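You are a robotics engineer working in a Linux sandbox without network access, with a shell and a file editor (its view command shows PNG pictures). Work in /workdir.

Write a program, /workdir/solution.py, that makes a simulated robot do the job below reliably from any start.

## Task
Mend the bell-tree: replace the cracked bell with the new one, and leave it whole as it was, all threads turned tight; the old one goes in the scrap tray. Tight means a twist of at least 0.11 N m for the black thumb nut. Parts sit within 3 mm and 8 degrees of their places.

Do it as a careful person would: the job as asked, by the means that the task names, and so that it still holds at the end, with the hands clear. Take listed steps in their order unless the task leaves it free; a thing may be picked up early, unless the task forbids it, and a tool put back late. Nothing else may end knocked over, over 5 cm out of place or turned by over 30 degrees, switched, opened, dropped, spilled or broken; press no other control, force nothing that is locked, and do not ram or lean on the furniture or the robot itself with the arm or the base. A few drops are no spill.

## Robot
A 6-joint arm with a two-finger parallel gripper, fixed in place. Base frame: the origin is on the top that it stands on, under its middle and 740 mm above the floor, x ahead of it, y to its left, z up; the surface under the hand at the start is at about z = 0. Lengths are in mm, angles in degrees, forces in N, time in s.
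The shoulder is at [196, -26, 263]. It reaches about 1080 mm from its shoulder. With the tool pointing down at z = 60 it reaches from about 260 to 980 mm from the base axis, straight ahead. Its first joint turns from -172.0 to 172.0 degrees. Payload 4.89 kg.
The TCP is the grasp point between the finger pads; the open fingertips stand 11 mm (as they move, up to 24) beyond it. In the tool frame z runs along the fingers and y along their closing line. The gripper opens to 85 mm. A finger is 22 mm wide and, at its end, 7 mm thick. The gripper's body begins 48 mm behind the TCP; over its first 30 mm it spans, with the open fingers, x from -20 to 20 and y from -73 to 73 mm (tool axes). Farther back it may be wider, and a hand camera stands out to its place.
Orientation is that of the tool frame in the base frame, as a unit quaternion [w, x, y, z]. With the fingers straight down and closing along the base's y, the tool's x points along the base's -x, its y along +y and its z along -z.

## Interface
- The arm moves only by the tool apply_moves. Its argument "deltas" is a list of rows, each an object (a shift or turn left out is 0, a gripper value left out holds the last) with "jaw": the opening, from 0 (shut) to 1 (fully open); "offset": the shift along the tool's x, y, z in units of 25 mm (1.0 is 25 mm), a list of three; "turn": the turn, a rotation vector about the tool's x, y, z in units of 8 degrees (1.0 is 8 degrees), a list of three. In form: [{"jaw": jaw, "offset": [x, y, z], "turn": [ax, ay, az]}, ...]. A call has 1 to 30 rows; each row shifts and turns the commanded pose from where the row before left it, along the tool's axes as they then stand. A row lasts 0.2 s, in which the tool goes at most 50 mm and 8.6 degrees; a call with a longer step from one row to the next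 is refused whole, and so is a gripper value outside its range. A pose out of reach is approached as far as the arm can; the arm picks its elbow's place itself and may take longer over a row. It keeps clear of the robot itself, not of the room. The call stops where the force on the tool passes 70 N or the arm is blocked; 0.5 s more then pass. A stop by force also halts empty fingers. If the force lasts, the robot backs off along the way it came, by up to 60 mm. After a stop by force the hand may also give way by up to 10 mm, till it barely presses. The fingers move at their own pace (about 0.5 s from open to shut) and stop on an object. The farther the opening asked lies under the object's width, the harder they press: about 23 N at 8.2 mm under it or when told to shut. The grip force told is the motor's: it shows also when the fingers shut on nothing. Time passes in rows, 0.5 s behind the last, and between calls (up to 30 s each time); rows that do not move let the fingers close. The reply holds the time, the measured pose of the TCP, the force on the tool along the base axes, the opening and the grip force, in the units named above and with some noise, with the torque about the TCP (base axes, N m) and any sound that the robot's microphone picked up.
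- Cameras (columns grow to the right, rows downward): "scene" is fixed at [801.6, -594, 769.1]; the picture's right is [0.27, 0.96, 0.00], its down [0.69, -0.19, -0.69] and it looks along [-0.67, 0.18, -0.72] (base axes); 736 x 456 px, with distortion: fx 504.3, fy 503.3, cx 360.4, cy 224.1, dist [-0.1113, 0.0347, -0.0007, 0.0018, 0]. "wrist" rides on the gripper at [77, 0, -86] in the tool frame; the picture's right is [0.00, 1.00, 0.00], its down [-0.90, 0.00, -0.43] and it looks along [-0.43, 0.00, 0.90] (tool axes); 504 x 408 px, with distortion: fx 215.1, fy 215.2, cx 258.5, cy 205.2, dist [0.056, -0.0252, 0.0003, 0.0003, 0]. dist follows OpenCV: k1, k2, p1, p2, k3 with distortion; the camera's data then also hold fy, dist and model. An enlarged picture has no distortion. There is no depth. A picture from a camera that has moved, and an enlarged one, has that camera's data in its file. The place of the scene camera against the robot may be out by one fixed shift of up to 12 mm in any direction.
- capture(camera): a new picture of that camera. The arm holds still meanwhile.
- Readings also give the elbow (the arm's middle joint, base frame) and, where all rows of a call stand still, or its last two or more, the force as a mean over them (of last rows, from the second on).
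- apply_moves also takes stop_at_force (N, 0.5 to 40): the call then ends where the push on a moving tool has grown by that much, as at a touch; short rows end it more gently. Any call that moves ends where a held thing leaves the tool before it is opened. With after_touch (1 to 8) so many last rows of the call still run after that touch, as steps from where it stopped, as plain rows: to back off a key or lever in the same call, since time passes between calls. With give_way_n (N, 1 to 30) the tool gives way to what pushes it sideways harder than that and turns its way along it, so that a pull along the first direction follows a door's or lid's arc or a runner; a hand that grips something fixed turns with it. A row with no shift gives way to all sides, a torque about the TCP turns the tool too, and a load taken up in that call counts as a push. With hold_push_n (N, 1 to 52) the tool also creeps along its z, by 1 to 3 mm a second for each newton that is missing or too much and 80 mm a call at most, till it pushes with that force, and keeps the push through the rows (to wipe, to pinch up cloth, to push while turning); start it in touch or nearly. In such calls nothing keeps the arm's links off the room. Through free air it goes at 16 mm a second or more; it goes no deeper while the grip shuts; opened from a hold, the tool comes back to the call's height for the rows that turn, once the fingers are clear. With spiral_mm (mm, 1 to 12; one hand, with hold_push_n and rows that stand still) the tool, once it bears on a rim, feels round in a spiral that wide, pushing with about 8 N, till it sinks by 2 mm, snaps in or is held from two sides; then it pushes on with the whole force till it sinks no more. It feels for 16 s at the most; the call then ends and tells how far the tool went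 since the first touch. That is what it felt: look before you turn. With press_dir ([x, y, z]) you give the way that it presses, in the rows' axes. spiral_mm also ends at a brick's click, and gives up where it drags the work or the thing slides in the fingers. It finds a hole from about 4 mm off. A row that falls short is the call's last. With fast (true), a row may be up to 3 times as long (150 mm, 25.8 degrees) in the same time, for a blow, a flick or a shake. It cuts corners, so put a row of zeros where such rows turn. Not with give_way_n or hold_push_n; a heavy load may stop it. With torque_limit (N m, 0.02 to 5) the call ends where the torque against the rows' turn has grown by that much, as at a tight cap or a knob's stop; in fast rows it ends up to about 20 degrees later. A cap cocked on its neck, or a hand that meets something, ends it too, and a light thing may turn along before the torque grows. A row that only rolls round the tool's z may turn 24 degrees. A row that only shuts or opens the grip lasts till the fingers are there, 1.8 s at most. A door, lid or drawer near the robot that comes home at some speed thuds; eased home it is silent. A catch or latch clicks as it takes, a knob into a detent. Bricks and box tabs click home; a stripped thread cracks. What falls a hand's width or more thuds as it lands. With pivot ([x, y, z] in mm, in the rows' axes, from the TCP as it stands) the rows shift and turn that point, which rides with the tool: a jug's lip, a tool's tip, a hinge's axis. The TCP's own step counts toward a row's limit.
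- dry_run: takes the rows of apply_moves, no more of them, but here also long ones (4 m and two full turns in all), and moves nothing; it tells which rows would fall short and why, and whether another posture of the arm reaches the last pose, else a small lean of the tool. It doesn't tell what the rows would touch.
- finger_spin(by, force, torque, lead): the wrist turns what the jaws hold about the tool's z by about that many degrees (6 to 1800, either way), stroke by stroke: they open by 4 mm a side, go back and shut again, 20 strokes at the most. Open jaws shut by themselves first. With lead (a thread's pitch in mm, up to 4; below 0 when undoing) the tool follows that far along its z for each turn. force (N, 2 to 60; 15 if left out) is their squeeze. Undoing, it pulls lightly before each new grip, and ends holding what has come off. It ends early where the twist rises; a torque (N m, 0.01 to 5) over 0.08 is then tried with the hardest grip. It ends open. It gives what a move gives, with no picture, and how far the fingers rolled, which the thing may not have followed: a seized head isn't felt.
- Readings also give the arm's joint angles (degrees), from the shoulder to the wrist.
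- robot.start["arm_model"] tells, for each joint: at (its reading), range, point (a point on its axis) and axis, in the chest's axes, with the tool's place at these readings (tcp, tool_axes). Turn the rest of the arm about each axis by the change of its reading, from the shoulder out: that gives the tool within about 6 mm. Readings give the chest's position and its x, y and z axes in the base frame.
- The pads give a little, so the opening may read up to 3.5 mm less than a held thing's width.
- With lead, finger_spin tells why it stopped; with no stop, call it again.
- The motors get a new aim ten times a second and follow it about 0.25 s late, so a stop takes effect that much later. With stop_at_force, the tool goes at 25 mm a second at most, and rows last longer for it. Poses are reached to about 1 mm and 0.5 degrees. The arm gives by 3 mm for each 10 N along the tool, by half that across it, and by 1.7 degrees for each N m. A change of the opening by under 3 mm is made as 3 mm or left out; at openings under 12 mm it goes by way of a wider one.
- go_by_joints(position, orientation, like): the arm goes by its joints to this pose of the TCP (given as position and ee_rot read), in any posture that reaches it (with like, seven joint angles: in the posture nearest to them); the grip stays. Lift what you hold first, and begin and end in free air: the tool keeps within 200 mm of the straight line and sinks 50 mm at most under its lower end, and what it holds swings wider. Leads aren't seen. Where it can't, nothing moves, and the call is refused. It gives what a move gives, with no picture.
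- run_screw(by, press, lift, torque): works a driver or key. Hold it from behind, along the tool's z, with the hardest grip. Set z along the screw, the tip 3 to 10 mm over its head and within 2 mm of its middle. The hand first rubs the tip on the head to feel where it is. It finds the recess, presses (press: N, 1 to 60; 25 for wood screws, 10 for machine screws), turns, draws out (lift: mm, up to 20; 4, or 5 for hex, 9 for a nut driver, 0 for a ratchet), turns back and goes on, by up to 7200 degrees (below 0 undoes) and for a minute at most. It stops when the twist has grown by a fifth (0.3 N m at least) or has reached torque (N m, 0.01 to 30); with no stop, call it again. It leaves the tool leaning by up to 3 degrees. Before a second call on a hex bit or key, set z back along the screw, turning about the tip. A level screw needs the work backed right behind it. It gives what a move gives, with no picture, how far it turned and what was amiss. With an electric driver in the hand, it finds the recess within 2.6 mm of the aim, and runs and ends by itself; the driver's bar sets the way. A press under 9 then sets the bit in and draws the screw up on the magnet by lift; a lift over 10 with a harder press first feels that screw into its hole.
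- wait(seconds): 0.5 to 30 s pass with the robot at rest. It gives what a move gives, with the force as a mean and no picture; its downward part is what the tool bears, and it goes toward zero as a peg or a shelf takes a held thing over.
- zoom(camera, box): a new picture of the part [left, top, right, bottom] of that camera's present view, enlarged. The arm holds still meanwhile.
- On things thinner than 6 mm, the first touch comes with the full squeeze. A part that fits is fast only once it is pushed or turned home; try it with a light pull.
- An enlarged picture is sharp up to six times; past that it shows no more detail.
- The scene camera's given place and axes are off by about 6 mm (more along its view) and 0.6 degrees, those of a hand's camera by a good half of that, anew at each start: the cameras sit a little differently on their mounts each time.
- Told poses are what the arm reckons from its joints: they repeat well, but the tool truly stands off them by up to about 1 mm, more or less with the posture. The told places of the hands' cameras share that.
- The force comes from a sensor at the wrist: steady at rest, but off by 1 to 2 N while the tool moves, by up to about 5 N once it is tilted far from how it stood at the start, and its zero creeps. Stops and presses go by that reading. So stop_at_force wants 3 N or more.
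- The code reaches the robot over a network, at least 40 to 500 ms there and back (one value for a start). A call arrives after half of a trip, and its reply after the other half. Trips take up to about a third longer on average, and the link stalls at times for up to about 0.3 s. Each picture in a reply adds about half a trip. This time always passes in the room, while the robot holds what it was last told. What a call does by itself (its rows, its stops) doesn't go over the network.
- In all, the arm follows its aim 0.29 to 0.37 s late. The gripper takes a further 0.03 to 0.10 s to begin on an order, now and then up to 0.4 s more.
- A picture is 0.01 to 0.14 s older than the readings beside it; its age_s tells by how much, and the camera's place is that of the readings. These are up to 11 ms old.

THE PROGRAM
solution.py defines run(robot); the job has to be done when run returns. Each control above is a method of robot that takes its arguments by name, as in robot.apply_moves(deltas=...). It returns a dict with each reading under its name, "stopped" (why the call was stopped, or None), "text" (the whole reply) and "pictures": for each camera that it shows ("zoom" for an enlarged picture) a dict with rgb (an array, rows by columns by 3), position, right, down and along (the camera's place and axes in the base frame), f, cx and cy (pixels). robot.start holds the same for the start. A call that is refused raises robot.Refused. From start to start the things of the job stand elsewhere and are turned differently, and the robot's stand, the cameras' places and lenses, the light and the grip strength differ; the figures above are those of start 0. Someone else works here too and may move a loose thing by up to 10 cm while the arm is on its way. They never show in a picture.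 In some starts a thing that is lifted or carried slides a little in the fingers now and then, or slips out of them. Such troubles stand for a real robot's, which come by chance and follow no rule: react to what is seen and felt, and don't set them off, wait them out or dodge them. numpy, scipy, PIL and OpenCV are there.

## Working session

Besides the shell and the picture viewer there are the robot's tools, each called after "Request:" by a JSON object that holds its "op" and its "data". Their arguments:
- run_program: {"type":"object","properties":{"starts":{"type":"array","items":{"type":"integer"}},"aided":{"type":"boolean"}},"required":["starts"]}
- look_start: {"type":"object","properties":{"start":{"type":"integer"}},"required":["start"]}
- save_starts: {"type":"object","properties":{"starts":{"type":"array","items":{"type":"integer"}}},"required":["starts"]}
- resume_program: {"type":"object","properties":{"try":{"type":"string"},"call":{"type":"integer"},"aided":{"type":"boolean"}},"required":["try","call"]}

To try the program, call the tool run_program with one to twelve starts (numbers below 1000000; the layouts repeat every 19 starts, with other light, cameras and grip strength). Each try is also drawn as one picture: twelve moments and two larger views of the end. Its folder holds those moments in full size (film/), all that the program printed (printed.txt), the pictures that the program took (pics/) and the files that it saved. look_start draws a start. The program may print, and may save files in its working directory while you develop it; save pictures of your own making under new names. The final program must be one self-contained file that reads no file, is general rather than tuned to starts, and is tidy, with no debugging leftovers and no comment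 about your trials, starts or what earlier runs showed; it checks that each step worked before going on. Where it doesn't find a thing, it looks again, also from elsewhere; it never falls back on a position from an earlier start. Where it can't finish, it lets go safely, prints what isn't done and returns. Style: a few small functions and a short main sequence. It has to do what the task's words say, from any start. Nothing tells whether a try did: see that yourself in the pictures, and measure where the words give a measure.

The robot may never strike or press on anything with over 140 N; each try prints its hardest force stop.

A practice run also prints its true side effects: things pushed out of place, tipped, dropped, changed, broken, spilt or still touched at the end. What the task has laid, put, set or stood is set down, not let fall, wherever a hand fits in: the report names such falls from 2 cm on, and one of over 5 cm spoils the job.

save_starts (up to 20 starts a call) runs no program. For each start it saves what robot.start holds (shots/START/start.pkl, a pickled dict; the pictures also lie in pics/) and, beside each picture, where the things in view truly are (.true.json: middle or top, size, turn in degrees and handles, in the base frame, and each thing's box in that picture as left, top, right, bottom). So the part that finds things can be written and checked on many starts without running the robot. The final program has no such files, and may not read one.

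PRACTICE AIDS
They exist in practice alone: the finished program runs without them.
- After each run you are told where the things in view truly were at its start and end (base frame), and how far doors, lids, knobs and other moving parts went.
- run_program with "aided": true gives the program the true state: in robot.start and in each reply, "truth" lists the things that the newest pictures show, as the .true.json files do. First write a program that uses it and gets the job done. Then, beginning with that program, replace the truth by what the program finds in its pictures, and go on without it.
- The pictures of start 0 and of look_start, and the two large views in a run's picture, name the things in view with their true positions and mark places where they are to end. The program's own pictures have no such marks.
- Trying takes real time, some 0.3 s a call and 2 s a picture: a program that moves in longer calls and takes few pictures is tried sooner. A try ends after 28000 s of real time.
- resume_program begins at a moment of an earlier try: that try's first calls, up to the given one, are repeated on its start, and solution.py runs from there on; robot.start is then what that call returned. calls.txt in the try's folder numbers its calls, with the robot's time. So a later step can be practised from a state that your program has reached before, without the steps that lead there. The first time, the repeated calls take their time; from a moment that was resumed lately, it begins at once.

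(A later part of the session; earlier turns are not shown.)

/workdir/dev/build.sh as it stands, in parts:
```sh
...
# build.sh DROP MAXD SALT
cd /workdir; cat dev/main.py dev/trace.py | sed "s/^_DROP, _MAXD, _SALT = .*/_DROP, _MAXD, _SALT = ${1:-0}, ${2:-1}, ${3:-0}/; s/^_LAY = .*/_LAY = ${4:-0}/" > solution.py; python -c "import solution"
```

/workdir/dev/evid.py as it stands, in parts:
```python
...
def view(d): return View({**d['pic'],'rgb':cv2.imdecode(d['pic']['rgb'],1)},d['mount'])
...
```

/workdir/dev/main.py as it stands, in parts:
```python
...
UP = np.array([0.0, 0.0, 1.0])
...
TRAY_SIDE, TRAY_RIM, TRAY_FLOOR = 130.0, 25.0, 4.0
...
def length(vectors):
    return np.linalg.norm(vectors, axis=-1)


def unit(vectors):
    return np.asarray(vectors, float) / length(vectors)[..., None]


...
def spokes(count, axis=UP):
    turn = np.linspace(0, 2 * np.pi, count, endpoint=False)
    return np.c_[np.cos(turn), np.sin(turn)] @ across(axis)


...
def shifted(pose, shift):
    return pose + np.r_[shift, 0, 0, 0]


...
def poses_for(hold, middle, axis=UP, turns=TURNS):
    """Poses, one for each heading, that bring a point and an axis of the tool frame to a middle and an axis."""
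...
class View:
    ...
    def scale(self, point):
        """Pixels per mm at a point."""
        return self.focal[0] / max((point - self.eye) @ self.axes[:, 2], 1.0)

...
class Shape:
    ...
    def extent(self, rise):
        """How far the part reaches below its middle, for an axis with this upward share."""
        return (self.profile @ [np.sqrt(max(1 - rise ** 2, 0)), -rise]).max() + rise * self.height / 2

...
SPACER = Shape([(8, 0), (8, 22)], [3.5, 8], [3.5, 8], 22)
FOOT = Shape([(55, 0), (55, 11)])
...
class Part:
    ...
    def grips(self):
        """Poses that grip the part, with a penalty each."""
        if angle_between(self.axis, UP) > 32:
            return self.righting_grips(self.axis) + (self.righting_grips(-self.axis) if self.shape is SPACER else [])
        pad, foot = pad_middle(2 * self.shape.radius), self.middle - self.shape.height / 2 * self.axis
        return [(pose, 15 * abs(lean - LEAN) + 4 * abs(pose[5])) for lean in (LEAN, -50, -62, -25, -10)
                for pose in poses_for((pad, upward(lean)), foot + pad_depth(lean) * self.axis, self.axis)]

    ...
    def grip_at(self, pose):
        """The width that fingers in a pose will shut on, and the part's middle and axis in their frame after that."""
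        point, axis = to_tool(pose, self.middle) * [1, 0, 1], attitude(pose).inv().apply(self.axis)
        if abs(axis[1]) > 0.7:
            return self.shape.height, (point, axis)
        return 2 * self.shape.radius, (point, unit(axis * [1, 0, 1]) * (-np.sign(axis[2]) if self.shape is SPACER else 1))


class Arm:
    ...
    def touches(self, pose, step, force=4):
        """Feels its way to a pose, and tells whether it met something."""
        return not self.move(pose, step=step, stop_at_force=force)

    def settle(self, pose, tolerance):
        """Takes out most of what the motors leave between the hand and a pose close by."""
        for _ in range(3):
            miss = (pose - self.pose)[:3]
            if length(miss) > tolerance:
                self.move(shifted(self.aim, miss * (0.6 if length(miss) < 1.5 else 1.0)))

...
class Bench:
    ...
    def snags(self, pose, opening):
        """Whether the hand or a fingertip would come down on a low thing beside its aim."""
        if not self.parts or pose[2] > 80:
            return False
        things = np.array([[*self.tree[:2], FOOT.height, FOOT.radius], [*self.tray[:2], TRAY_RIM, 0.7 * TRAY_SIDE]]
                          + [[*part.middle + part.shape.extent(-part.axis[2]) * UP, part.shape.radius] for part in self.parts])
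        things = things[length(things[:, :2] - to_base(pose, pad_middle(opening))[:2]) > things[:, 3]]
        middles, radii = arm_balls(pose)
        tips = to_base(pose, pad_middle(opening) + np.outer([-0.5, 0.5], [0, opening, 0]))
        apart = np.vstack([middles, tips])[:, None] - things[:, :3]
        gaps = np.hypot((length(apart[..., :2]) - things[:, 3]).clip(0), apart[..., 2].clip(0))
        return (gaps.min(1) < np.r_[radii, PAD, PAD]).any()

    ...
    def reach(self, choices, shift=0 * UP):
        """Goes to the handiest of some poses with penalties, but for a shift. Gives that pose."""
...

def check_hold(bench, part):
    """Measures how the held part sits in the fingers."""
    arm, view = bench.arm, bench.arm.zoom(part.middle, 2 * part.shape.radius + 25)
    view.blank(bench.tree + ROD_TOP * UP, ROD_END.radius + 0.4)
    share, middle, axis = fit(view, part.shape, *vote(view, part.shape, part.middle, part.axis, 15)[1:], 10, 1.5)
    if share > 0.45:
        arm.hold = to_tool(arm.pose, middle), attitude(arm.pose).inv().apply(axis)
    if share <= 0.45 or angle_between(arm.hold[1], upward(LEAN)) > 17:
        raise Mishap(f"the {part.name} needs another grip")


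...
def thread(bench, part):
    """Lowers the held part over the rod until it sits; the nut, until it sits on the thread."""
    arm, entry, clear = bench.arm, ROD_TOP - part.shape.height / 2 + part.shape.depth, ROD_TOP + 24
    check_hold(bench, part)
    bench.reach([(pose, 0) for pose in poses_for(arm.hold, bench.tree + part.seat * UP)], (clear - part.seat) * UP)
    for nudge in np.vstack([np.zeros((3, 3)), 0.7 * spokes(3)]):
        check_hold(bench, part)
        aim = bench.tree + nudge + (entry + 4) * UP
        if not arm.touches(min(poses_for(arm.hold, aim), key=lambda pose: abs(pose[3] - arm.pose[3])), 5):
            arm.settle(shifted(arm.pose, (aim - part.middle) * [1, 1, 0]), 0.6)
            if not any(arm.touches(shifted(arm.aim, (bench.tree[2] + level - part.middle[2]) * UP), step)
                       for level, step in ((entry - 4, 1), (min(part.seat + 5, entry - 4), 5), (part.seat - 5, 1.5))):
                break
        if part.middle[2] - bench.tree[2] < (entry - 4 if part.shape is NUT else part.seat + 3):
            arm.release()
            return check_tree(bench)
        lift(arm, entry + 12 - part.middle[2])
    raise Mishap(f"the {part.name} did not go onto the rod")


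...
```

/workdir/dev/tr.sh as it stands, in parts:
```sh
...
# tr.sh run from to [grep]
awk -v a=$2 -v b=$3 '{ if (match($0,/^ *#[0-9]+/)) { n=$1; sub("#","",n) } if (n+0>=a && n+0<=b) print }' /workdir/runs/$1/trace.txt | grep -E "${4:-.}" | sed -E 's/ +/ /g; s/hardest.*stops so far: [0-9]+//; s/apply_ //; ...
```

```bash
cd /workdir && sed -n 318,384p runs/028_start65/trace.txt | sed -E 's/ +/ /g; s/hardest.*stops so far: [0-9]+//; s/apply_ //; s/(\.[0-9])[0-9]+/\1/g' | cut -c1-170; ls runs/028_start65; head -c 1500 runs/028_start65/printed.txt
```

```text
> bring spacer 2 thread
 > pick spacer 2
 #211 t477 p[104.3,-625.5,65.6] F[-0.5,0.4,-3.2] w85.2 T0.0 
 = reach <100> [0.0 0.0 40.0] -> [104.5 -626.9 26.6 141.1 -39.0 -0.0]
 > measure spacer 2
 #212 zoom
 = recognise V212 S8 [98.2 -621.7 12.0] <7> -> (1.0,[98.2 -621.7 12.4],[0.0 -0.0 1.0])
 < measured spacer 2 [98.2 -621.7 12.4] tilt 0.0 TRUE [98, -621, 11] 0
 #213 t479 p[104.4,-625.5,65.8] F[-0.3,0.3,-3.2] w29.1 T0.0 
 #214 t481 p[104.5,-625.8,26.6] F[-1.5,0.0,-3.3] w29.1 T-0.0 G 
 #215 t482 p[104.5,-625.8,26.8] F[-1.5,0.1,-3.3] w29.1 T-0.0 
 #216 t483 p[104.4,-626.6,26.8] F[-1.5,-0.2,-3.7] w29.1 T-0.0 
 #217 t485 p[104.4,-626.6,26.8] F[-1.7,-0.5,-3.4] w16.4 T-0.0 
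 #218 t486 p[104.5,-626.4,42.1] F[-0.7,0.5,-3.7] w16.4 T-0.0 G 
 > thread spacer 2
 > check_hold spacer 2
 #219 zoom
 < measured spacer 2 [98.4 -621.3 27.7] tilt 0.5 hold ([-3.0 -0.0 16.6],[0.6 0.0 -0.7]) TRUE [98, -620, 26] 0
 #221 t490 p[223.0,-526.6,234.3] F[-1.0,0.5,-3.9] w16.4 T-0.0 
 = reach <20> [0.0 0.0 73.9] -> [223.5 -527.2 160.1 137.6 -38.4 -0.6]
 > check_hold spacer 2
 #222 zoom
 < measured spacer 2 [217.2 -521.0 219.3] tilt 0.2 hold ([-2.8 -0.0 16.5],[0.6 0.0 -0.7]) TRUE [217, -520, 218] 1
 #223 t492 p[222.5,-526.3,225.2] F[-1.0,0.0,-3.6] w16.4 T-0.0 G 
 #224 t493 p[223.6,-527.4,224.9] F[-0.8,0.8,-3.7] w16.4 T0.0 
 #225 t495 p[224.1,-527.4,220.1] F[-0.8,0.2,-3.6] w16.4 T-0.0 G stopped in row 9: TOUCH
 #226 t497 p[224.1,-527.4,232.4] F[-1.2,0.6,-3.4] w16.4 T-0.0 G 
 > check_hold spacer 2
 #227 zoom
 < measured spacer 2 [218.4 -521.7 217.6] tilt 0.3 hold ([-3.4 -0.3 16.6],[0.6 0.0 -0.7]) TRUE [218, -521, 217] 1
 #228 t498 p[223.1,-527.3,225.1] F[-0.7,1.1,-3.4] w16.4 T0.0 G 
 #229 t500 p[223.7,-527.3,220.1] F[0.0,-0.2,-2.8] w16.4 T-0.0 G stopped in row 8: TOUCH
 #230 t502 p[222.7,-527.0,233.7] F[-0.6,1.0,-4.1] w16.4 T0.0 G 
 > check_hold spacer 2
 #231 zoom
 < measured spacer 2 [217.0 -521.9 218.4] tilt 0.1 hold ([-2.9 -0.2 16.6],[0.6 0.0 -0.7]) TRUE [217, -521, 218] 1
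 #232 t504 p[222.6,-526.5,225.3] F[-0.7,0.5,-3.8] w16.4 T0.0 G 
 #233 t504 p[223.5,-526.7,225.4] F[-0.7,0.6,-3.7] w16.4 T0.0 
 #234 t507 p[223.7,-526.9,220.3] F[-0.9,0.6,-3.3] w16.4 T-0.0 G stopped in row 7: TOUCH
 #235 t508 p[223.5,-526.9,232.8] F[-1.3,0.1,-3.8] w16.4 T-0.0 G 
 > check_hold spacer 2
 #236 zoom
 < measured spacer 2 [217.5 -521.5 217.8] tilt 0.2 hold ([-3.0 -0.3 16.7],[0.6 0.0 -0.7]) TRUE [218, -520, 217] 1
 #237 t510 p[223.3,-527.1,225.5] F[-0.9,-0.3,-3.4] w16.4 T-0.0 G 
 #238 t512 p[223.9,-527.2,220.0] F[0.3,0.3,-3.3] w16.4 T0.0 G stopped in row 9: TOUCH
 #239 t513 p[223.5,-527.3,233.5] F[-0.8,0.1,-4.3] w16.4 T-0.0 G 
 > check_hold spacer 2
 #240 zoom
 < measured spacer 2 [217.6 -522.0 218.3] tilt 0.3 hold ([-3.2 -0.2 17.0],[0.6 0.0 -0.7]) TRUE [218, -521, 217] 1
 #241 t515 p[223.5,-528.2,226.2] F[-0.7,-0.2,-3.5] w16.4 T-0.0 G 
 #242 t516 p[223.5,-528.2,226.3] F[-0.9,-0.1,-3.7] w16.4 T-0.0 
 #243 t517 p[224.6,-526.9,226.1] F[-1.0,-0.6,-3.9] w16.4 T-0.0 
 #244 t518 p[223.6,-527.7,225.8] F[-1.5,0.0,-3.9] w16.4 T-0.0 
 #245 t521 p[224.6,-527.5,218.2] F[0.2,0.8,-2.6] w16.4 T-0.0 G 
 #246 t523 p[224.5,-527.3,195.4] F[-0.3,0.9,-4.9] w16.4 T-0.0 G stopped in row 7: TOUCH
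 #247 t525 p[224.1,-528.3,233.5] F[-1.2,0.6,-4.3] w16.4 T-0.0 G 
 > check_hold spacer 2
 #248 zoom
 < measured spacer 2 [218.1 -522.9 218.0] tilt 0.3 hold ([-3.3 -0.1 17.0],[0.6 0.0 -0.7]) TRUE [218, -522, 217] 1
 #249 t527 p[222.9,-527.2,225.0] F[-0.8,0.0,-3.1] w16.4 T-0.0 G 
 #250 t528 p[223.9,-527.0,225.1] F[-0.6,-0.4,-2.9] w16.4 T-0.0 
 #251 t530 p[224.2,-527.1,217.7] F[-0.7,0.1,-3.8] w16.4 T-0.0 G 
 #252 t532 p[224.4,-527.0,189.0] F[0.0,-0.2,-3.8] w16.4 T-0.0 G stopped in row 8: TOUCH
 #253 t535 p[224.3,-527.3,233.7] F[-0.8,0.5,-4.1] w16.4 T-0.0 G 
 ! thread: Mishap('the spacer 2 did not go onto the rod')
 PRINT Trying again: the spacer 2 did not go onto the rod.
 > clear_hand 
calls.txt
film
film.png
log.pkl
pics
printed.txt
solution.py
trace.txt
```

```bash
cd /workdir && cp dev/main.py dev/main_028.py && python - <<'E'
s=open('dev/main.py').read()
old=s[s.index('    check_hold(bench, part)\n    bench.reach([(pose, 0) for pose in poses_for(arm.hold'):s.index('        if part.middle[2] - bench.tree[2] < (entry - 4')]
new='''    stages = (entry - 4, 1, 6), (min(part.seat + 5, entry - 4), 5, 7), (part.seat - 5, 1.5, 4)
    check_hold(bench, part)
    bench.reach([(pose, 0) for pose in poses_for(arm.hold, bench.tree + part.seat * UP)], (clear - part.seat) * UP)
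    for nudge in np.vstack([np.zeros((2, 3)), 0.7 * spokes(4)]):
        check_hold(bench, part)
        aim = bench.tree + nudge + (entry + 4) * UP
        if not arm.touches(min(poses_for(arm.hold, aim), key=lambda pose: abs(pose[3] - arm.pose[3])), 5):
            arm.settle(shifted(arm.pose, (aim - part.middle) * [1, 1, 0]), 0.6)
            if not any(arm.touches(shifted(arm.aim, (bench.tree[2] + level - part.middle[2]) * UP), step, force)
                       for level, step, force in stages):
                break
'''
s=s.replace(old,new)
open('dev/main.py','w').write(s)
E
diff dev/main_028.py dev/main.py; cp dev/main.py solution.py; python -c "import solution"; python -m pyflakes solution.py 2>&1 | head; awk 'length>125' solution.py | wc -l
```

```text
889a890
>     stages = (entry - 4, 1, 6), (min(part.seat + 5, entry - 4), 5, 7), (part.seat - 5, 1.5, 4)
892c893
<     for nudge in np.vstack([np.zeros((3, 3)), 0.7 * spokes(3)]):
---
>     for nudge in np.vstack([np.zeros((2, 3)), 0.7 * spokes(4)]):
897,898c898,899
<             if not any(arm.touches(shifted(arm.aim, (bench.tree[2] + level - part.middle[2]) * UP), step)
<                        for level, step in ((entry - 4, 1), (min(part.seat + 5, entry - 4), 5), (part.seat - 5, 1.5))):
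---
>             if not any(arm.touches(shifted(arm.aim, (bench.tree[2] + level - part.middle[2]) * UP), step, force)
>                        for level, step, force in stages):
python3.13: No module named pyflakes
2
```

Request:
{"op": "run_program", "data": {"starts": [1001,1002,1003,1004,1005,1006,1007,1008,1009,1010,1011,1012]}}

```text
start 1001: the program ran to its end; ended at 832 s after 371 calls; force stops 0; side effects: none; picture: runs/029_start1001/film.png
truly, at the start (base frame, mm): bell tree stand middle [554.0, -292.0, 97.0], turned -158.0 degrees; brass bell middle [554.0, -292.0, 52.0], turned -158.0 degrees; brass bell middle [554.0, -292.0, 75.0], turned -158.0 degrees; brass bell middle [554.0, -292.0, 99.0], turned -158.0 degrees; new bell middle [391.0, -142.0, 20.0], turned -127.0 degrees; brass bell middle [554.0, -292.0, 147.0], turned -158.0 degrees; brass bell middle [554.0, -292.0, 171.0], turned -158.0 degrees; black thumb nut middle [554.0, -292.0, 190.0], turned -158.0 degrees; cracked bell middle [554.0, -292.0, 123.0], turned -158.0 degrees; scrap tray top [729.0, -208.0, 4.0], turned 168.0 degrees
truly, at the end (base frame, mm): bell tree stand middle [554.0, -293.0, 97.0], turned -159.0 degrees; brass bell middle [554.0, -292.0, 52.0], turned -159.0 degrees; brass bell middle [554.0, -292.0, 75.0], turned -159.0 degrees; brass bell middle [554.0, -292.0, 99.0], turned -159.0 degrees; new bell middle [555.0, -292.0, 123.0], turned -129.0 degrees; brass bell middle [554.0, -293.0, 147.0], turned -148.0 degrees; steel spacer middle [554.0, -292.0, 169.0], turned -18.0 degrees; brass bell middle [555.0, -293.0, 171.0], turned -84.0 degrees; black thumb nut middle [554.0, -293.0, 190.0], turned 130.0 degrees; cracked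 bell middle [729.0, -208.0, 15.0], turned -84.0 degrees; scrap tray top [729.0, -208.0, 4.0], turned 168.0 degrees; scrap tray middle [729.0, -208.0, 13.0], turned 168.0 degrees; felted board middle [326.0, -204.0, 6.0], turned -171.0 degrees; bell tree leaflet middle [226.0, -462.0, 133.0], turned 180.0 degrees
Trying again: the spacer 1 slipped out of the fingers.

start 1002: the program ran to its end; ended at 841 s after 386 calls; force stops 0; side effects: none; picture: runs/029_start1002/film.png
truly, at the start (base frame, mm): bell tree stand middle [201.0, -412.0, 97.0], turned 164.0 degrees; brass bell middle [201.0, -412.0, 52.0], turned 164.0 degrees; brass bell middle [201.0, -412.0, 75.0], turned 164.0 degrees; brass bell middle [201.0, -412.0, 99.0], turned 164.0 degrees; new bell middle [22.0, -313.0, 23.0], turned 116.0 degrees; brass bell middle [201.0, -412.0, 147.0], turned 164.0 degrees; brass bell middle [201.0, -412.0, 171.0], turned 164.0 degrees; black thumb nut middle [201.0, -412.0, 190.0], turned 164.0 degrees; cracked bell middle [201.0, -412.0, 123.0], turned 164.0 degrees; scrap tray top [331.0, -629.0, 4.0], turned 134.0 degrees; scrap tray middle [331.0, -629.0, 13.0], turned 134.0 degrees
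truly, at the end (base frame, mm): bell tree stand middle [201.0, -412.0, 97.0], turned 164.0 degrees; brass bell middle [201.0, -412.0, 51.0], turned 164.0 degrees; brass bell middle [201.0, -412.0, 75.0], turned 164.0 degrees; brass bell middle [201.0, -412.0, 99.0], turned 163.0 degrees; new bell middle [201.0, -411.0, 123.0], turned 119.0 degrees; steel spacer middle [201.0, -413.0, 145.0], turned 165.0 degrees; brass bell middle [201.0, -413.0, 147.0], turned 149.0 degrees; steel spacer middle [202.0, -412.0, 169.0], turned 178.0 degrees; brass bell middle [201.0, -413.0, 171.0], turned 164.0 degrees; black thumb nut middle [201.0, -412.0, 189.0], turned 159.0 degrees; cracked bell middle [329.0, -631.0, 15.0], turned -33.0 degrees; scrap tray top [331.0, -629.0, 4.0], turned 134.0 degrees; felted board middle [39.0, -343.0, 6.0], turned 135.0 degrees; scrap tray middle [331.0, -629.0, 13.0], turned 134.0 degrees; bell tree leaflet middle [-130.0, -477.0, 133.0], turned 140.0 degrees
Trying again: the cracked bell slipped out of the fingers.

start 1003: the program ran to its end; ended at 809 s after 356 calls; force stops 0; side effects: none; picture: runs/029_start1003/film.png
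truly, at the start (base frame, mm): bell tree stand middle [205.0, -560.0, 97.0], turned 108.0 degrees; brass bell middle [205.0, -560.0, 52.0], turned 108.0 degrees; brass bell middle [205.0, -560.0, 75.0], turned 108.0 degrees; brass bell middle [205.0, -560.0, 99.0], turned 108.0 degrees; new bell middle [-13.0, -363.0, 23.0], turned 108.0 degrees; brass bell middle [205.0, -560.0, 147.0], turned 108.0 degrees; brass bell middle [205.0, -560.0, 171.0], turned 108.0 degrees; black thumb nut middle [205.0, -560.0, 190.0], turned 108.0 degrees; cracked bell middle [205.0, -560.0, 123.0], turned 108.0 degrees; scrap tray top [377.0, -672.0, 4.0], turned 122.0 degrees
truly, at the end (base frame, mm): bell tree stand middle [205.0, -560.0, 97.0], turned 108.0 degrees; brass bell middle [205.0, -560.0, 52.0], turned 108.0 degrees; brass bell middle [205.0, -560.0, 75.0], turned 108.0 degrees; brass bell middle [205.0, -560.0, 99.0], turned 108.0 degrees; new bell middle [205.0, -560.0, 123.0], turned 127.0 degrees; brass bell middle [205.0, -559.0, 147.0], turned 113.0 degrees; steel spacer middle [205.0, -560.0, 169.0], turned 96.0 degrees; brass bell middle [205.0, -560.0, 171.0], turned 93.0 degrees; black thumb nut middle [205.0, -560.0, 190.0], turned 112.0 degrees; cracked bell middle [377.0, -672.0, 15.0], turned 158.0 degrees; scrap tray top [377.0, -672.0, 4.0], turned 122.0 degrees; scrap tray middle [377.0, -672.0, 13.0], turned 122.0 degrees; felted board middle [68.0, -371.0, 6.0], turned 132.0 degrees; bell tree leaflet middle [-171.0, -501.0, 133.0], turned 145.0 degrees

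start 1004: the program ran to its end; ended at 858 s after 364 calls; force stops 0; side effects: none; picture: runs/029_start1004/film.png
truly, at the start (base frame, mm): bell tree stand middle [568.0, -239.0, 97.0], turned -136.0 degrees; brass bell middle [568.0, -239.0, 52.0], turned -136.0 degrees; brass bell middle [568.0, -239.0, 75.0], turned -136.0 degrees; brass bell middle [568.0, -239.0, 99.0], turned -136.0 degrees; new bell middle [299.0, -243.0, 23.0], turned 91.0 degrees; brass bell middle [568.0, -239.0, 147.0], turned -136.0 degrees; brass bell middle [568.0, -239.0, 171.0], turned -136.0 degrees; black thumb nut middle [568.0, -239.0, 190.0], turned -136.0 degrees; cracked bell middle [568.0, -239.0, 123.0], turned -136.0 degrees; scrap tray top [735.0, -213.0, 4.0], turned 177.0 degrees
truly, at the end (base frame, mm): bell tree stand middle [568.0, -239.0, 97.0], turned -136.0 degrees; brass bell middle [568.0, -239.0, 52.0], turned -136.0 degrees; brass bell middle [568.0, -239.0, 75.0], turned -136.0 degrees; brass bell middle [568.0, -239.0, 99.0], turned -137.0 degrees; new bell middle [569.0, -239.0, 123.0], turned 90.0 degrees; brass bell middle [568.0, -238.0, 147.0], turned -137.0 degrees; steel spacer middle [568.0, -239.0, 169.0], turned -151.0 degrees; brass bell middle [568.0, -239.0, 171.0], turned -138.0 degrees; black thumb nut middle [568.0, -239.0, 190.0], turned -137.0 degrees; cracked bell middle [734.0, -213.0, 15.0], turned -95.0 degrees; scrap tray top [736.0, -213.0, 4.0], turned 177.0 degrees; scrap tray middle [736.0, -213.0, 13.0], turned 177.0 degrees; felted board middle [320.0, -215.0, 6.0], turned 180.0 degrees; bell tree leaflet middle [250.0, -443.0, 133.0], turned -170.0 degrees
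Trying again: the spacer 2 is not where it should be.

start 1005: the program ran to its end; ended at 838 s after 358 calls; force stops 0; side effects: none; picture: runs/029_start1005/film.png
truly, at the start (base frame, mm): bell tree stand middle [227.0, -450.0, 97.0], turned 160.0 degrees; brass bell middle [227.0, -450.0, 52.0], turned 160.0 degrees; brass bell middle [227.0, -450.0, 75.0], turned 160.0 degrees; brass bell middle [227.0, -450.0, 99.0], turned 160.0 degrees; new bell middle [72.0, -392.0, 19.0], turned -91.0 degrees; brass bell middle [227.0, -450.0, 147.0], turned 160.0 degrees; brass bell middle [227.0, -450.0, 171.0], turned 160.0 degrees; black thumb nut middle [227.0, -450.0, 190.0], turned 160.0 degrees; cracked bell middle [227.0, -450.0, 123.0], turned 160.0 degrees; scrap tray top [354.0, -592.0, 4.0], turned 137.0 degrees
truly, at the end (base frame, mm): bell tree stand middle [227.0, -451.0, 97.0], turned 160.0 degrees; brass bell middle [227.0, -450.0, 52.0], turned 160.0 degrees; brass bell middle [227.0, -450.0, 75.0], turned 160.0 degrees; brass bell middle [227.0, -450.0, 99.0], turned 159.0 degrees; new bell middle [227.0, -451.0, 123.0], turned -146.0 degrees; brass bell middle [227.0, -450.0, 147.0], turned -122.0 degrees; steel spacer middle [228.0, -451.0, 169.0], turned 160.0 degrees; brass bell middle [227.0, -451.0, 171.0], turned -173.0 degrees; black thumb nut middle [227.0, -451.0, 190.0], turned 68.0 degrees; cracked bell middle [354.0, -595.0, 15.0], turned -164.0 degrees; scrap tray top [354.0, -592.0, 4.0], turned 137.0 degrees; scrap tray middle [354.0, -592.0, 13.0], turned 137.0 degrees; felted board middle [63.0, -300.0, 6.0], turned 135.0 degrees

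start 1006: the program ran to its end; ended at 863 s after 344 calls; force stops 0; side effects: none; picture: runs/029_start1006/film.png
truly, at the start (base frame, mm): bell tree stand middle [199.0, -550.0, 97.0], turned 110.0 degrees; brass bell middle [199.0, -550.0, 52.0], turned 110.0 degrees; brass bell middle [199.0, -550.0, 75.0], turned 110.0 degrees; brass bell middle [199.0, -550.0, 99.0], turned 110.0 degrees; new bell middle [145.0, -335.0, 23.0], turned -177.0 degrees; brass bell middle [199.0, -550.0, 147.0], turned 110.0 degrees; brass bell middle [199.0, -550.0, 171.0], turned 110.0 degrees; black thumb nut middle [199.0, -550.0, 190.0], turned 110.0 degrees; cracked bell middle [199.0, -550.0, 123.0], turned 110.0 degrees; scrap tray top [364.0, -668.0, 4.0], turned 135.0 degrees
truly, at the end (base frame, mm): bell tree stand middle [199.0, -550.0, 97.0], turned 110.0 degrees; brass bell middle [199.0, -550.0, 52.0], turned 110.0 degrees; brass bell middle [199.0, -550.0, 75.0], turned 110.0 degrees; brass bell middle [199.0, -550.0, 99.0], turned 110.0 degrees; new bell middle [200.0, -550.0, 123.0], turned 176.0 degrees; steel spacer middle [200.0, -550.0, 145.0], turned 93.0 degrees; brass bell middle [199.0, -550.0, 147.0], turned 110.0 degrees; steel spacer middle [199.0, -550.0, 169.0], turned 110.0 degrees; brass bell middle [199.0, -549.0, 171.0], turned 94.0 degrees; black thumb nut middle [199.0, -550.0, 190.0], turned 106.0 degrees; cracked bell middle [364.0, -668.0, 15.0], turned 154.0 degrees; scrap tray top [364.0, -668.0, 4.0], turned 135.0 degrees; scrap tray middle [364.0, -668.0, 13.0], turned 135.0 degrees; felted board middle [77.0, -372.0, 6.0], turned 139.0 degrees; bell tree leaflet middle [-163.0, -489.0, 133.0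], turned 140.0 degrees

start 1007: the program ran to its end; ended at 954 s after 398 calls; force stops 0; side effects: none; picture: runs/029_start1007/film.png
truly, at the start (base frame, mm): bell tree stand middle [229.0, -491.0, 97.0], turned 146.0 degrees; brass bell middle [229.0, -491.0, 52.0], turned 146.0 degrees; brass bell middle [229.0, -491.0, 75.0], turned 146.0 degrees; brass bell middle [229.0, -491.0, 99.0], turned 146.0 degrees; new bell middle [-9.0, -339.0, 23.0], turned -120.0 degrees; brass bell middle [229.0, -491.0, 147.0], turned 146.0 degrees; brass bell middle [229.0, -491.0, 171.0], turned 146.0 degrees; black thumb nut middle [229.0, -491.0, 190.0], turned 146.0 degrees; cracked bell middle [229.0, -491.0, 123.0], turned 146.0 degrees; scrap tray top [329.0, -633.0, 4.0], turned 135.0 degrees; bell tree leaflet middle [-177.0, -459.0, 133.0], turned 129.0 degrees; felted board middle [30.0, -334.0, 6.0], turned 134.0 degrees
truly, at the end (base frame, mm): bell tree stand middle [229.0, -491.0, 97.0], turned 146.0 degrees; brass bell middle [229.0, -491.0, 52.0], turned 146.0 degrees; brass bell middle [229.0, -491.0, 75.0], turned 146.0 degrees; brass bell middle [229.0, -491.0, 99.0], turned 145.0 degrees; steel spacer middle [229.0, -491.0, 121.0], turned 145.0 degrees; new bell middle [230.0, -491.0, 123.0], turned -128.0 degrees; steel spacer middle [229.0, -491.0, 145.0], turned 151.0 degrees; brass bell middle [229.0, -491.0, 147.0], turned 115.0 degrees; steel spacer middle [229.0, -491.0, 169.0], turned 145.0 degrees; brass bell middle [229.0, -491.0, 171.0], turned 146.0 degrees; black thumb nut middle [229.0, -491.0, 189.0], turned 134.0 degrees; cracked bell middle [329.0, -631.0, 15.0], turned 154.0 degrees; scrap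 tray top [329.0, -633.0, 4.0], turned 135.0 degrees; scrap tray middle [329.0, -633.0, 13.0], turned 135.0 degrees; felted board middle [30.0, -334.0, 6.0], turned 134.0 degrees
Trying again: the spacer 2 is not where it should be.

start 1008: the program ran to its end; ended at 922 s after 442 calls; force stops 0; side effects: none; picture: runs/029_start1008/film.png
truly, at the start (base frame, mm): bell tree stand middle [268.0, -478.0, 97.0], turned -162.0 degrees; brass bell middle [268.0, -478.0, 52.0], turned -162.0 degrees; brass bell middle [268.0, -478.0, 75.0], turned -162.0 degrees; brass bell middle [268.0, -478.0, 99.0], turned -162.0 degrees; new bell middle [28.0, -455.0, 20.0], turned -170.0 degrees; brass bell middle [268.0, -478.0, 147.0], turned -162.0 degrees; brass bell middle [268.0, -478.0, 171.0], turned -162.0 degrees; black thumb nut middle [268.0, -478.0, 190.0], turned -162.0 degrees; cracked bell middle [268.0, -478.0, 123.0], turned -162.0 degrees; scrap tray top [360.0, -667.0, 4.0], turned 131.0 degrees
truly, at the end (base frame, mm): bell tree stand middle [268.0, -478.0, 97.0], turned -163.0 degrees; brass bell middle [268.0, -479.0, 52.0], turned -163.0 degrees; brass bell middle [268.0, -479.0, 75.0], turned -163.0 degrees; brass bell middle [268.0, -479.0, 99.0], turned -163.0 degrees; new bell middle [269.0, -479.0, 123.0], turned 161.0 degrees; steel spacer middle [269.0, -479.0, 145.0], turned -131.0 degrees; brass bell middle [268.0, -478.0, 147.0], turned 168.0 degrees; steel spacer middle [268.0, -478.0, 169.0], turned -169.0 degrees; brass bell middle [268.0, -478.0, 171.0], turned -159.0 degrees; black thumb nut middle [268.0, -478.0, 190.0], turned -148.0 degrees; cracked bell middle [358.0, -668.0, 15.0], turned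 -167.0 degrees; scrap tray top [360.0, -667.0, 4.0], turned 131.0 degrees; scrap tray middle [360.0, -667.0, 13.0], turned 131.0 degrees; felted board middle [74.0, -378.0, 6.0], turned 135.0 degrees
Trying again: the cracked bell slipped out of the fingers.
Trying again: the cracked bell slipped out of the fingers.
Trying again: the spacer 1 is not where it should be.

start 1009: the program ran to its end; ended at 818 s after 343 calls; force stops 0; side effects: none; picture: runs/029_start1009/film.png
truly, at the start (base frame, mm): bell tree stand middle [492.0, -267.0, 97.0], turned 121.0 degrees; brass bell middle [492.0, -267.0, 52.0], turned 121.0 degrees; brass bell middle [492.0, -267.0, 75.0], turned 121.0 degrees; brass bell middle [492.0, -267.0, 99.0], turned 121.0 degrees; new bell middle [248.0, -254.0, 20.0], turned -89.0 degrees; brass bell middle [492.0, -267.0, 147.0], turned 121.0 degrees; brass bell middle [492.0, -267.0, 171.0], turned 121.0 degrees; black thumb nut middle [492.0, -267.0, 190.0], turned 121.0 degrees; cracked bell middle [492.0, -267.0, 123.0], turned 121.0 degrees; scrap tray top [722.0, -210.0, 4.0], turned -175.0 degrees
truly, at the end (base frame, mm): bell tree stand middle [492.0, -267.0, 97.0], turned 121.0 degrees; brass bell middle [493.0, -267.0, 52.0], turned 121.0 degrees; brass bell middle [493.0, -267.0, 75.0], turned 121.0 degrees; brass bell middle [493.0, -267.0, 99.0], turned 121.0 degrees; new bell middle [493.0, -267.0, 123.0], turned -89.0 degrees; brass bell middle [492.0, -266.0, 147.0], turned 105.0 degrees; brass bell middle [492.0, -267.0, 171.0], turned 122.0 degrees; black thumb nut middle [492.0, -267.0, 189.0], turned 127.0 degrees; cracked bell middle [722.0, -209.0, 15.0], turned 175.0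 degrees; scrap tray top [722.0, -210.0, 4.0], turned -175.0 degrees; felted board middle [314.0, -211.0, 6.0], turned -171.0 degrees; scrap tray middle [722.0, -210.0, 13.0], turned -175.0 degrees; bell tree leaflet middle [236.0, -482.0, 133.0], turned 175.0 degrees

start 1010: the program ran to its end; ended at 827 s after 362 calls; force stops 0; side effects: none; picture: runs/029_start1010/film.png
truly, at the start (base frame, mm): bell tree stand middle [329.0, -450.0, 97.0], turned 130.0 degrees; brass bell middle [329.0, -450.0, 52.0], turned 130.0 degrees; brass bell middle [329.0, -450.0, 75.0], turned 130.0 degrees; brass bell middle [329.0, -450.0, 99.0], turned 130.0 degrees; new bell middle [43.0, -346.0, 23.0], turned -14.0 degrees; brass bell middle [329.0, -450.0, 147.0], turned 130.0 degrees; brass bell middle [329.0, -450.0, 171.0], turned 130.0 degrees; black thumb nut middle [329.0, -450.0, 190.0], turned 130.0 degrees; cracked bell middle [329.0, -450.0, 123.0], turned 130.0 degrees; scrap tray top [389.0, -626.0, 4.0], turned 127.0 degrees
truly, at the end (base frame, mm): bell tree stand middle [329.0, -450.0, 97.0], turned 130.0 degrees; brass bell middle [329.0, -450.0, 51.0], turned 130.0 degrees; brass bell middle [329.0, -450.0, 75.0], turned 130.0 degrees; brass bell middle [329.0, -450.0, 99.0], turned 130.0 degrees; new bell middle [328.0, -450.0, 123.0], turned -15.0 degrees; brass bell middle [329.0, -450.0, 147.0], turned 179.0 degrees; steel spacer middle [328.0, -449.0, 169.0], turned 53.0 degrees; brass bell middle [329.0, -451.0, 171.0], turned 130.0 degrees; black thumb nut middle [329.0, -450.0, 189.0], turned 132.0 degrees; cracked bell middle [390.0, -626.0, 15.0], turned 116.0 degrees; scrap tray top [390.0, -627.0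, 4.0], turned 127.0 degrees; scrap tray middle [390.0, -627.0, 13.0], turned 127.0 degrees; felted board middle [109.0, -343.0, 6.0], turned 135.0 degrees

start 1011: the program ran to its end; ended at 814 s after 359 calls; force stops 0; side effects: none; picture: runs/029_start1011/film.png
truly, at the start (base frame, mm): bell tree stand middle [312.0, -435.0, 97.0], turned -166.0 degrees; brass bell middle [312.0, -435.0, 52.0], turned -166.0 degrees; brass bell middle [312.0, -435.0, 75.0], turned -166.0 degrees; brass bell middle [312.0, -435.0, 99.0], turned -166.0 degrees; new bell middle [181.0, -284.0, 19.0], turned 171.0 degrees; brass bell middle [312.0, -435.0, 147.0], turned -166.0 degrees; brass bell middle [312.0, -435.0, 171.0], turned -166.0 degrees; black thumb nut middle [312.0, -435.0, 190.0], turned -166.0 degrees; cracked bell middle [312.0, -435.0, 123.0], turned -166.0 degrees; scrap tray top [407.0, -642.0, 4.0], turned 126.0 degrees; bell tree leaflet middle [-113.0, -485.0, 133.0], turned 118.0 degrees
truly, at the end (base frame, mm): bell tree stand middle [312.0, -435.0, 97.0], turned -166.0 degrees; brass bell middle [312.0, -435.0, 52.0], turned -166.0 degrees; brass bell middle [312.0, -435.0, 75.0], turned -167.0 degrees; brass bell middle [312.0, -435.0, 99.0], turned -167.0 degrees; new bell middle [312.0, -436.0, 123.0], turned 173.0 degrees; steel spacer middle [312.0, -435.0, 145.0], turned -176.0 degrees; brass bell middle [312.0, -435.0, 147.0], turned -167.0 degrees; steel spacer middle [312.0, -436.0, 169.0], turned -173.0 degrees; brass bell middle [312.0, -436.0, 171.0], turned 179.0 degrees; black thumb nut middle [312.0, -435.0, 189.0], turned -170.0 degrees; cracked bell middle [405.0, -642.0, 15.0], turned 53.0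 degrees; scrap tray top [407.0, -642.0, 4.0], turned 126.0 degrees; felted board middle [110.0, -341.0, 6.0], turned 138.0 degrees; scrap tray middle [407.0, -642.0, 13.0], turned 126.0 degrees

start 1012: the program ran to its end; ended at 934 s after 385 calls; force stops 0; side effects: none; picture: runs/029_start1012/film.png
truly, at the start (base frame, mm): bell tree stand middle [266.0, -456.0, 97.0], turned 132.0 degrees; brass bell middle [266.0, -456.0, 52.0], turned 132.0 degrees; brass bell middle [266.0, -456.0, 75.0], turned 132.0 degrees; brass bell middle [266.0, -456.0, 99.0], turned 132.0 degrees; new bell middle [0.0, -435.0, 19.0], turned 24.0 degrees; brass bell middle [266.0, -456.0, 147.0], turned 132.0 degrees; brass bell middle [266.0, -456.0, 171.0], turned 132.0 degrees; black thumb nut middle [266.0, -456.0, 190.0], turned 132.0 degrees; cracked bell middle [266.0, -456.0, 123.0], turned 132.0 degrees; scrap tray top [372.0, -679.0, 4.0], turned 127.0 degrees
truly, at the end (base frame, mm): bell tree stand middle [266.0, -456.0, 97.0], turned 132.0 degrees; brass bell middle [266.0, -456.0, 51.0], turned 132.0 degrees; brass bell middle [266.0, -456.0, 75.0], turned 132.0 degrees; brass bell middle [266.0, -456.0, 99.0], turned 132.0 degrees; new bell middle [266.0, -456.0, 123.0], turned -1.0 degrees; steel spacer middle [266.0, -457.0, 145.0], turned 102.0 degrees; brass bell middle [266.0, -456.0, 147.0], turned 133.0 degrees; steel spacer middle [266.0, -456.0, 169.0], turned 137.0 degrees; brass bell middle [265.0, -457.0, 171.0], turned 132.0 degrees; black thumb nut middle [266.0, -456.0, 189.0], turned 131.0 degrees; cracked bell middle [372.0, -680.0, 15.0], turned -172.0 degrees; scrap tray top [372.0, -679.0, 4.0], turned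 127.0 degrees; felted board middle [74.0, -378.0, 6.0], turned 135.0 degrees; scrap tray middle [372.0, -679.0, 13.0], turned 127.0 degrees; bell tree leaflet middle [-129.0, -543.0, 133.0], turned 133.0 degrees
Trying again: the spacer 1 is not where it should be.
```

View /workdir/runs/029_start1008/film.png

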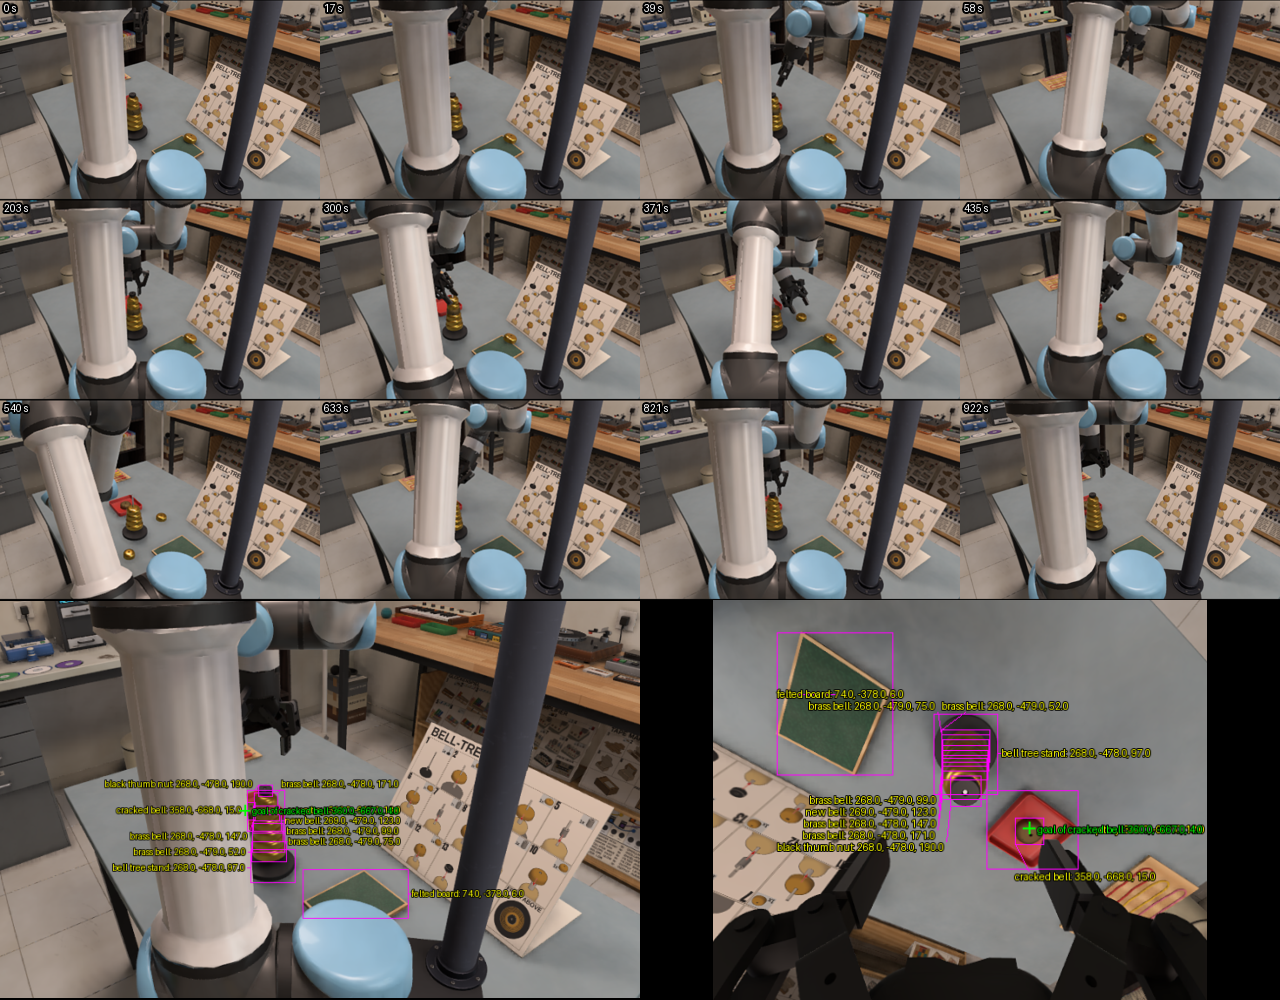

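```bash
cd /workdir; tail -14 runs/029_start1008/calls.txt | cut -c1-260; for d in runs/029*; do echo $d $(cat $d/printed.txt | wc -l) $(grep -c "not mended" $d/printed.txt); done; ls runs/029_start1008 runs/029_start1008/film
```

```text
429 903.4 s apply_moves
430 904.8 s apply_moves
431 906.9 s apply_moves
432 908.3 s apply_moves
433 909.6 s apply_moves
434 911.0 s apply_moves
435 912.4 s apply_moves
436 913.8 s apply_moves
437 915.3 s apply_moves
438 916.7 s apply_moves
439 917.9 s apply_moves
440 919.4 s apply_moves
441 920.6 s apply_moves
442 921.5 s apply_moves
runs/029_start1001 1 0
runs/029_start1002 1 0
runs/029_start1003 0 0
runs/029_start1004 1 0
runs/029_start1005 0 0
runs/029_start1006 0 0
runs/029_start1007 1 0
runs/029_start1008 3 0
runs/029_start1009 0 0
runs/029_start1010 0 0
runs/029_start1011 0 0
runs/029_start1012 1 0
runs/029_start1008:
calls.txt
film
film.png
pics
printed.txt
solution.py

runs/029_start1008/film:
00_0s.png
01_17s.png
02_39s.png
03_58s.png
04_203s.png
05_300s.png
06_371s.png
07_435s.png
08_540s.png
09_633s.png
10_821s.png
11_922s.png
```

```bash
cd /workdir && awk 'length>120 {print FILENAME": "FNR": "length": "$0}' dev/main.py
```

```text
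dev/main.py: 295: 130:         return np.c_[pixels / max(reach * view.scale(middle), 2), 1.5 * np.cos(2 * angles), 1.5 * np.sin(2 * angles), 0.7 * faint]
dev/main.py: 390: 121:     points = first.eye + rays * ((np.cross(base, other_rays) * normals).sum(1) / (length(normals) ** 2 + 1e-12))[:, None]
dev/main.py: 450: 122:         return 2 * self.shape.radius, (point, unit(axis * [1, 0, 1]) * (-np.sign(axis[2]) if self.shape is SPACER else 1))
dev/main.py: 583: 127:                           + [[*part.middle + part.shape.extent(-part.axis[2]) * UP, part.shape.radius] for part in self.parts])
dev/main.py: 834: 124:         choices = [(pose, penalty + 2000 * bench.snags(pose, part.grip_at(pose)[0] + 10)) for pose, penalty in part.grips()]
```

```bash
cd /workdir && cp dev/main.py dev/main_029.py && python - <<'E'
s=open('dev/main.py').read()
def rep(a,b):
    global s
    assert s.count(a)==1,a
    s=s.replace(a,b)
rep('''        return np.c_[pixels / max(reach * view.scale(middle), 2), 1.5 * np.cos(2 * angles), 1.5 * np.sin(2 * angles), 0.7 * faint]
''','''        places = pixels / max(reach * view.scale(middle), 2)
        return np.c_[places, 1.5 * np.cos(2 * angles), 1.5 * np.sin(2 * angles), 0.7 * faint]
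''')
rep('''    points = first.eye + rays * ((np.cross(base, other_rays) * normals).sum(1) / (length(normals) ** 2 + 1e-12))[:, None]
''','''    ranges = (np.cross(base, other_rays) * normals).sum(1) / (length(normals) ** 2 + 1e-12)
    points = first.eye + rays * ranges[:, None]
''')
rep('''        return 2 * self.shape.radius, (point, unit(axis * [1, 0, 1]) * (-np.sign(axis[2]) if self.shape is SPACER else 1))
''','''        way_up = -np.sign(axis[2]) if self.shape is SPACER else 1
        return 2 * self.shape.radius, (point, way_up * unit(axis * [1, 0, 1]))
''')
rep('''        things = np.array([[*self.tree[:2], FOOT.height, FOOT.radius], [*self.tray[:2], TRAY_RIM, 0.7 * TRAY_SIDE]]
                          + [[*part.middle + part.shape.extent(-part.axis[2]) * UP, part.shape.radius] for part in self.parts])
''','''        tops = [[*part.middle + part.shape.extent(-part.axis[2]) * UP, part.shape.radius] for part in self.parts]
        foot, tray = [*self.tree[:2], FOOT.height, FOOT.radius], [*self.tray[:2], TRAY_RIM, 0.7 * TRAY_SIDE]
        things = np.array([foot, tray, *tops])
''')
rep('''        choices = [(pose, penalty + 2000 * bench.snags(pose, part.grip_at(pose)[0] + 10)) for pose, penalty in part.grips()]
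''','''        choices = [(pose, penalty + 2000 * bench.snags(pose, part.grip_at(pose)[0] + 10))
                   for pose, penalty in part.grips()]
''')
open('dev/main.py','w').write(s)
E
awk 'length>120' dev/main.py | wc -l; cp dev/main.py solution.py; python -c "import solution"; grep -nE "open\(|truth|pickle|imwrite|#" solution.py | cut -c1-110
```

```text
0
37:# ---------------------------------------------------------------- geometry
141:# ---------------------------------------------------------------- pictures
411:# ---------------------------------------------------------------- the parts and the arm
556:# ---------------------------------------------------------------- the work place
643:# ---------------------------------------------------------------- finding things
821:# ---------------------------------------------------------------- steps
```

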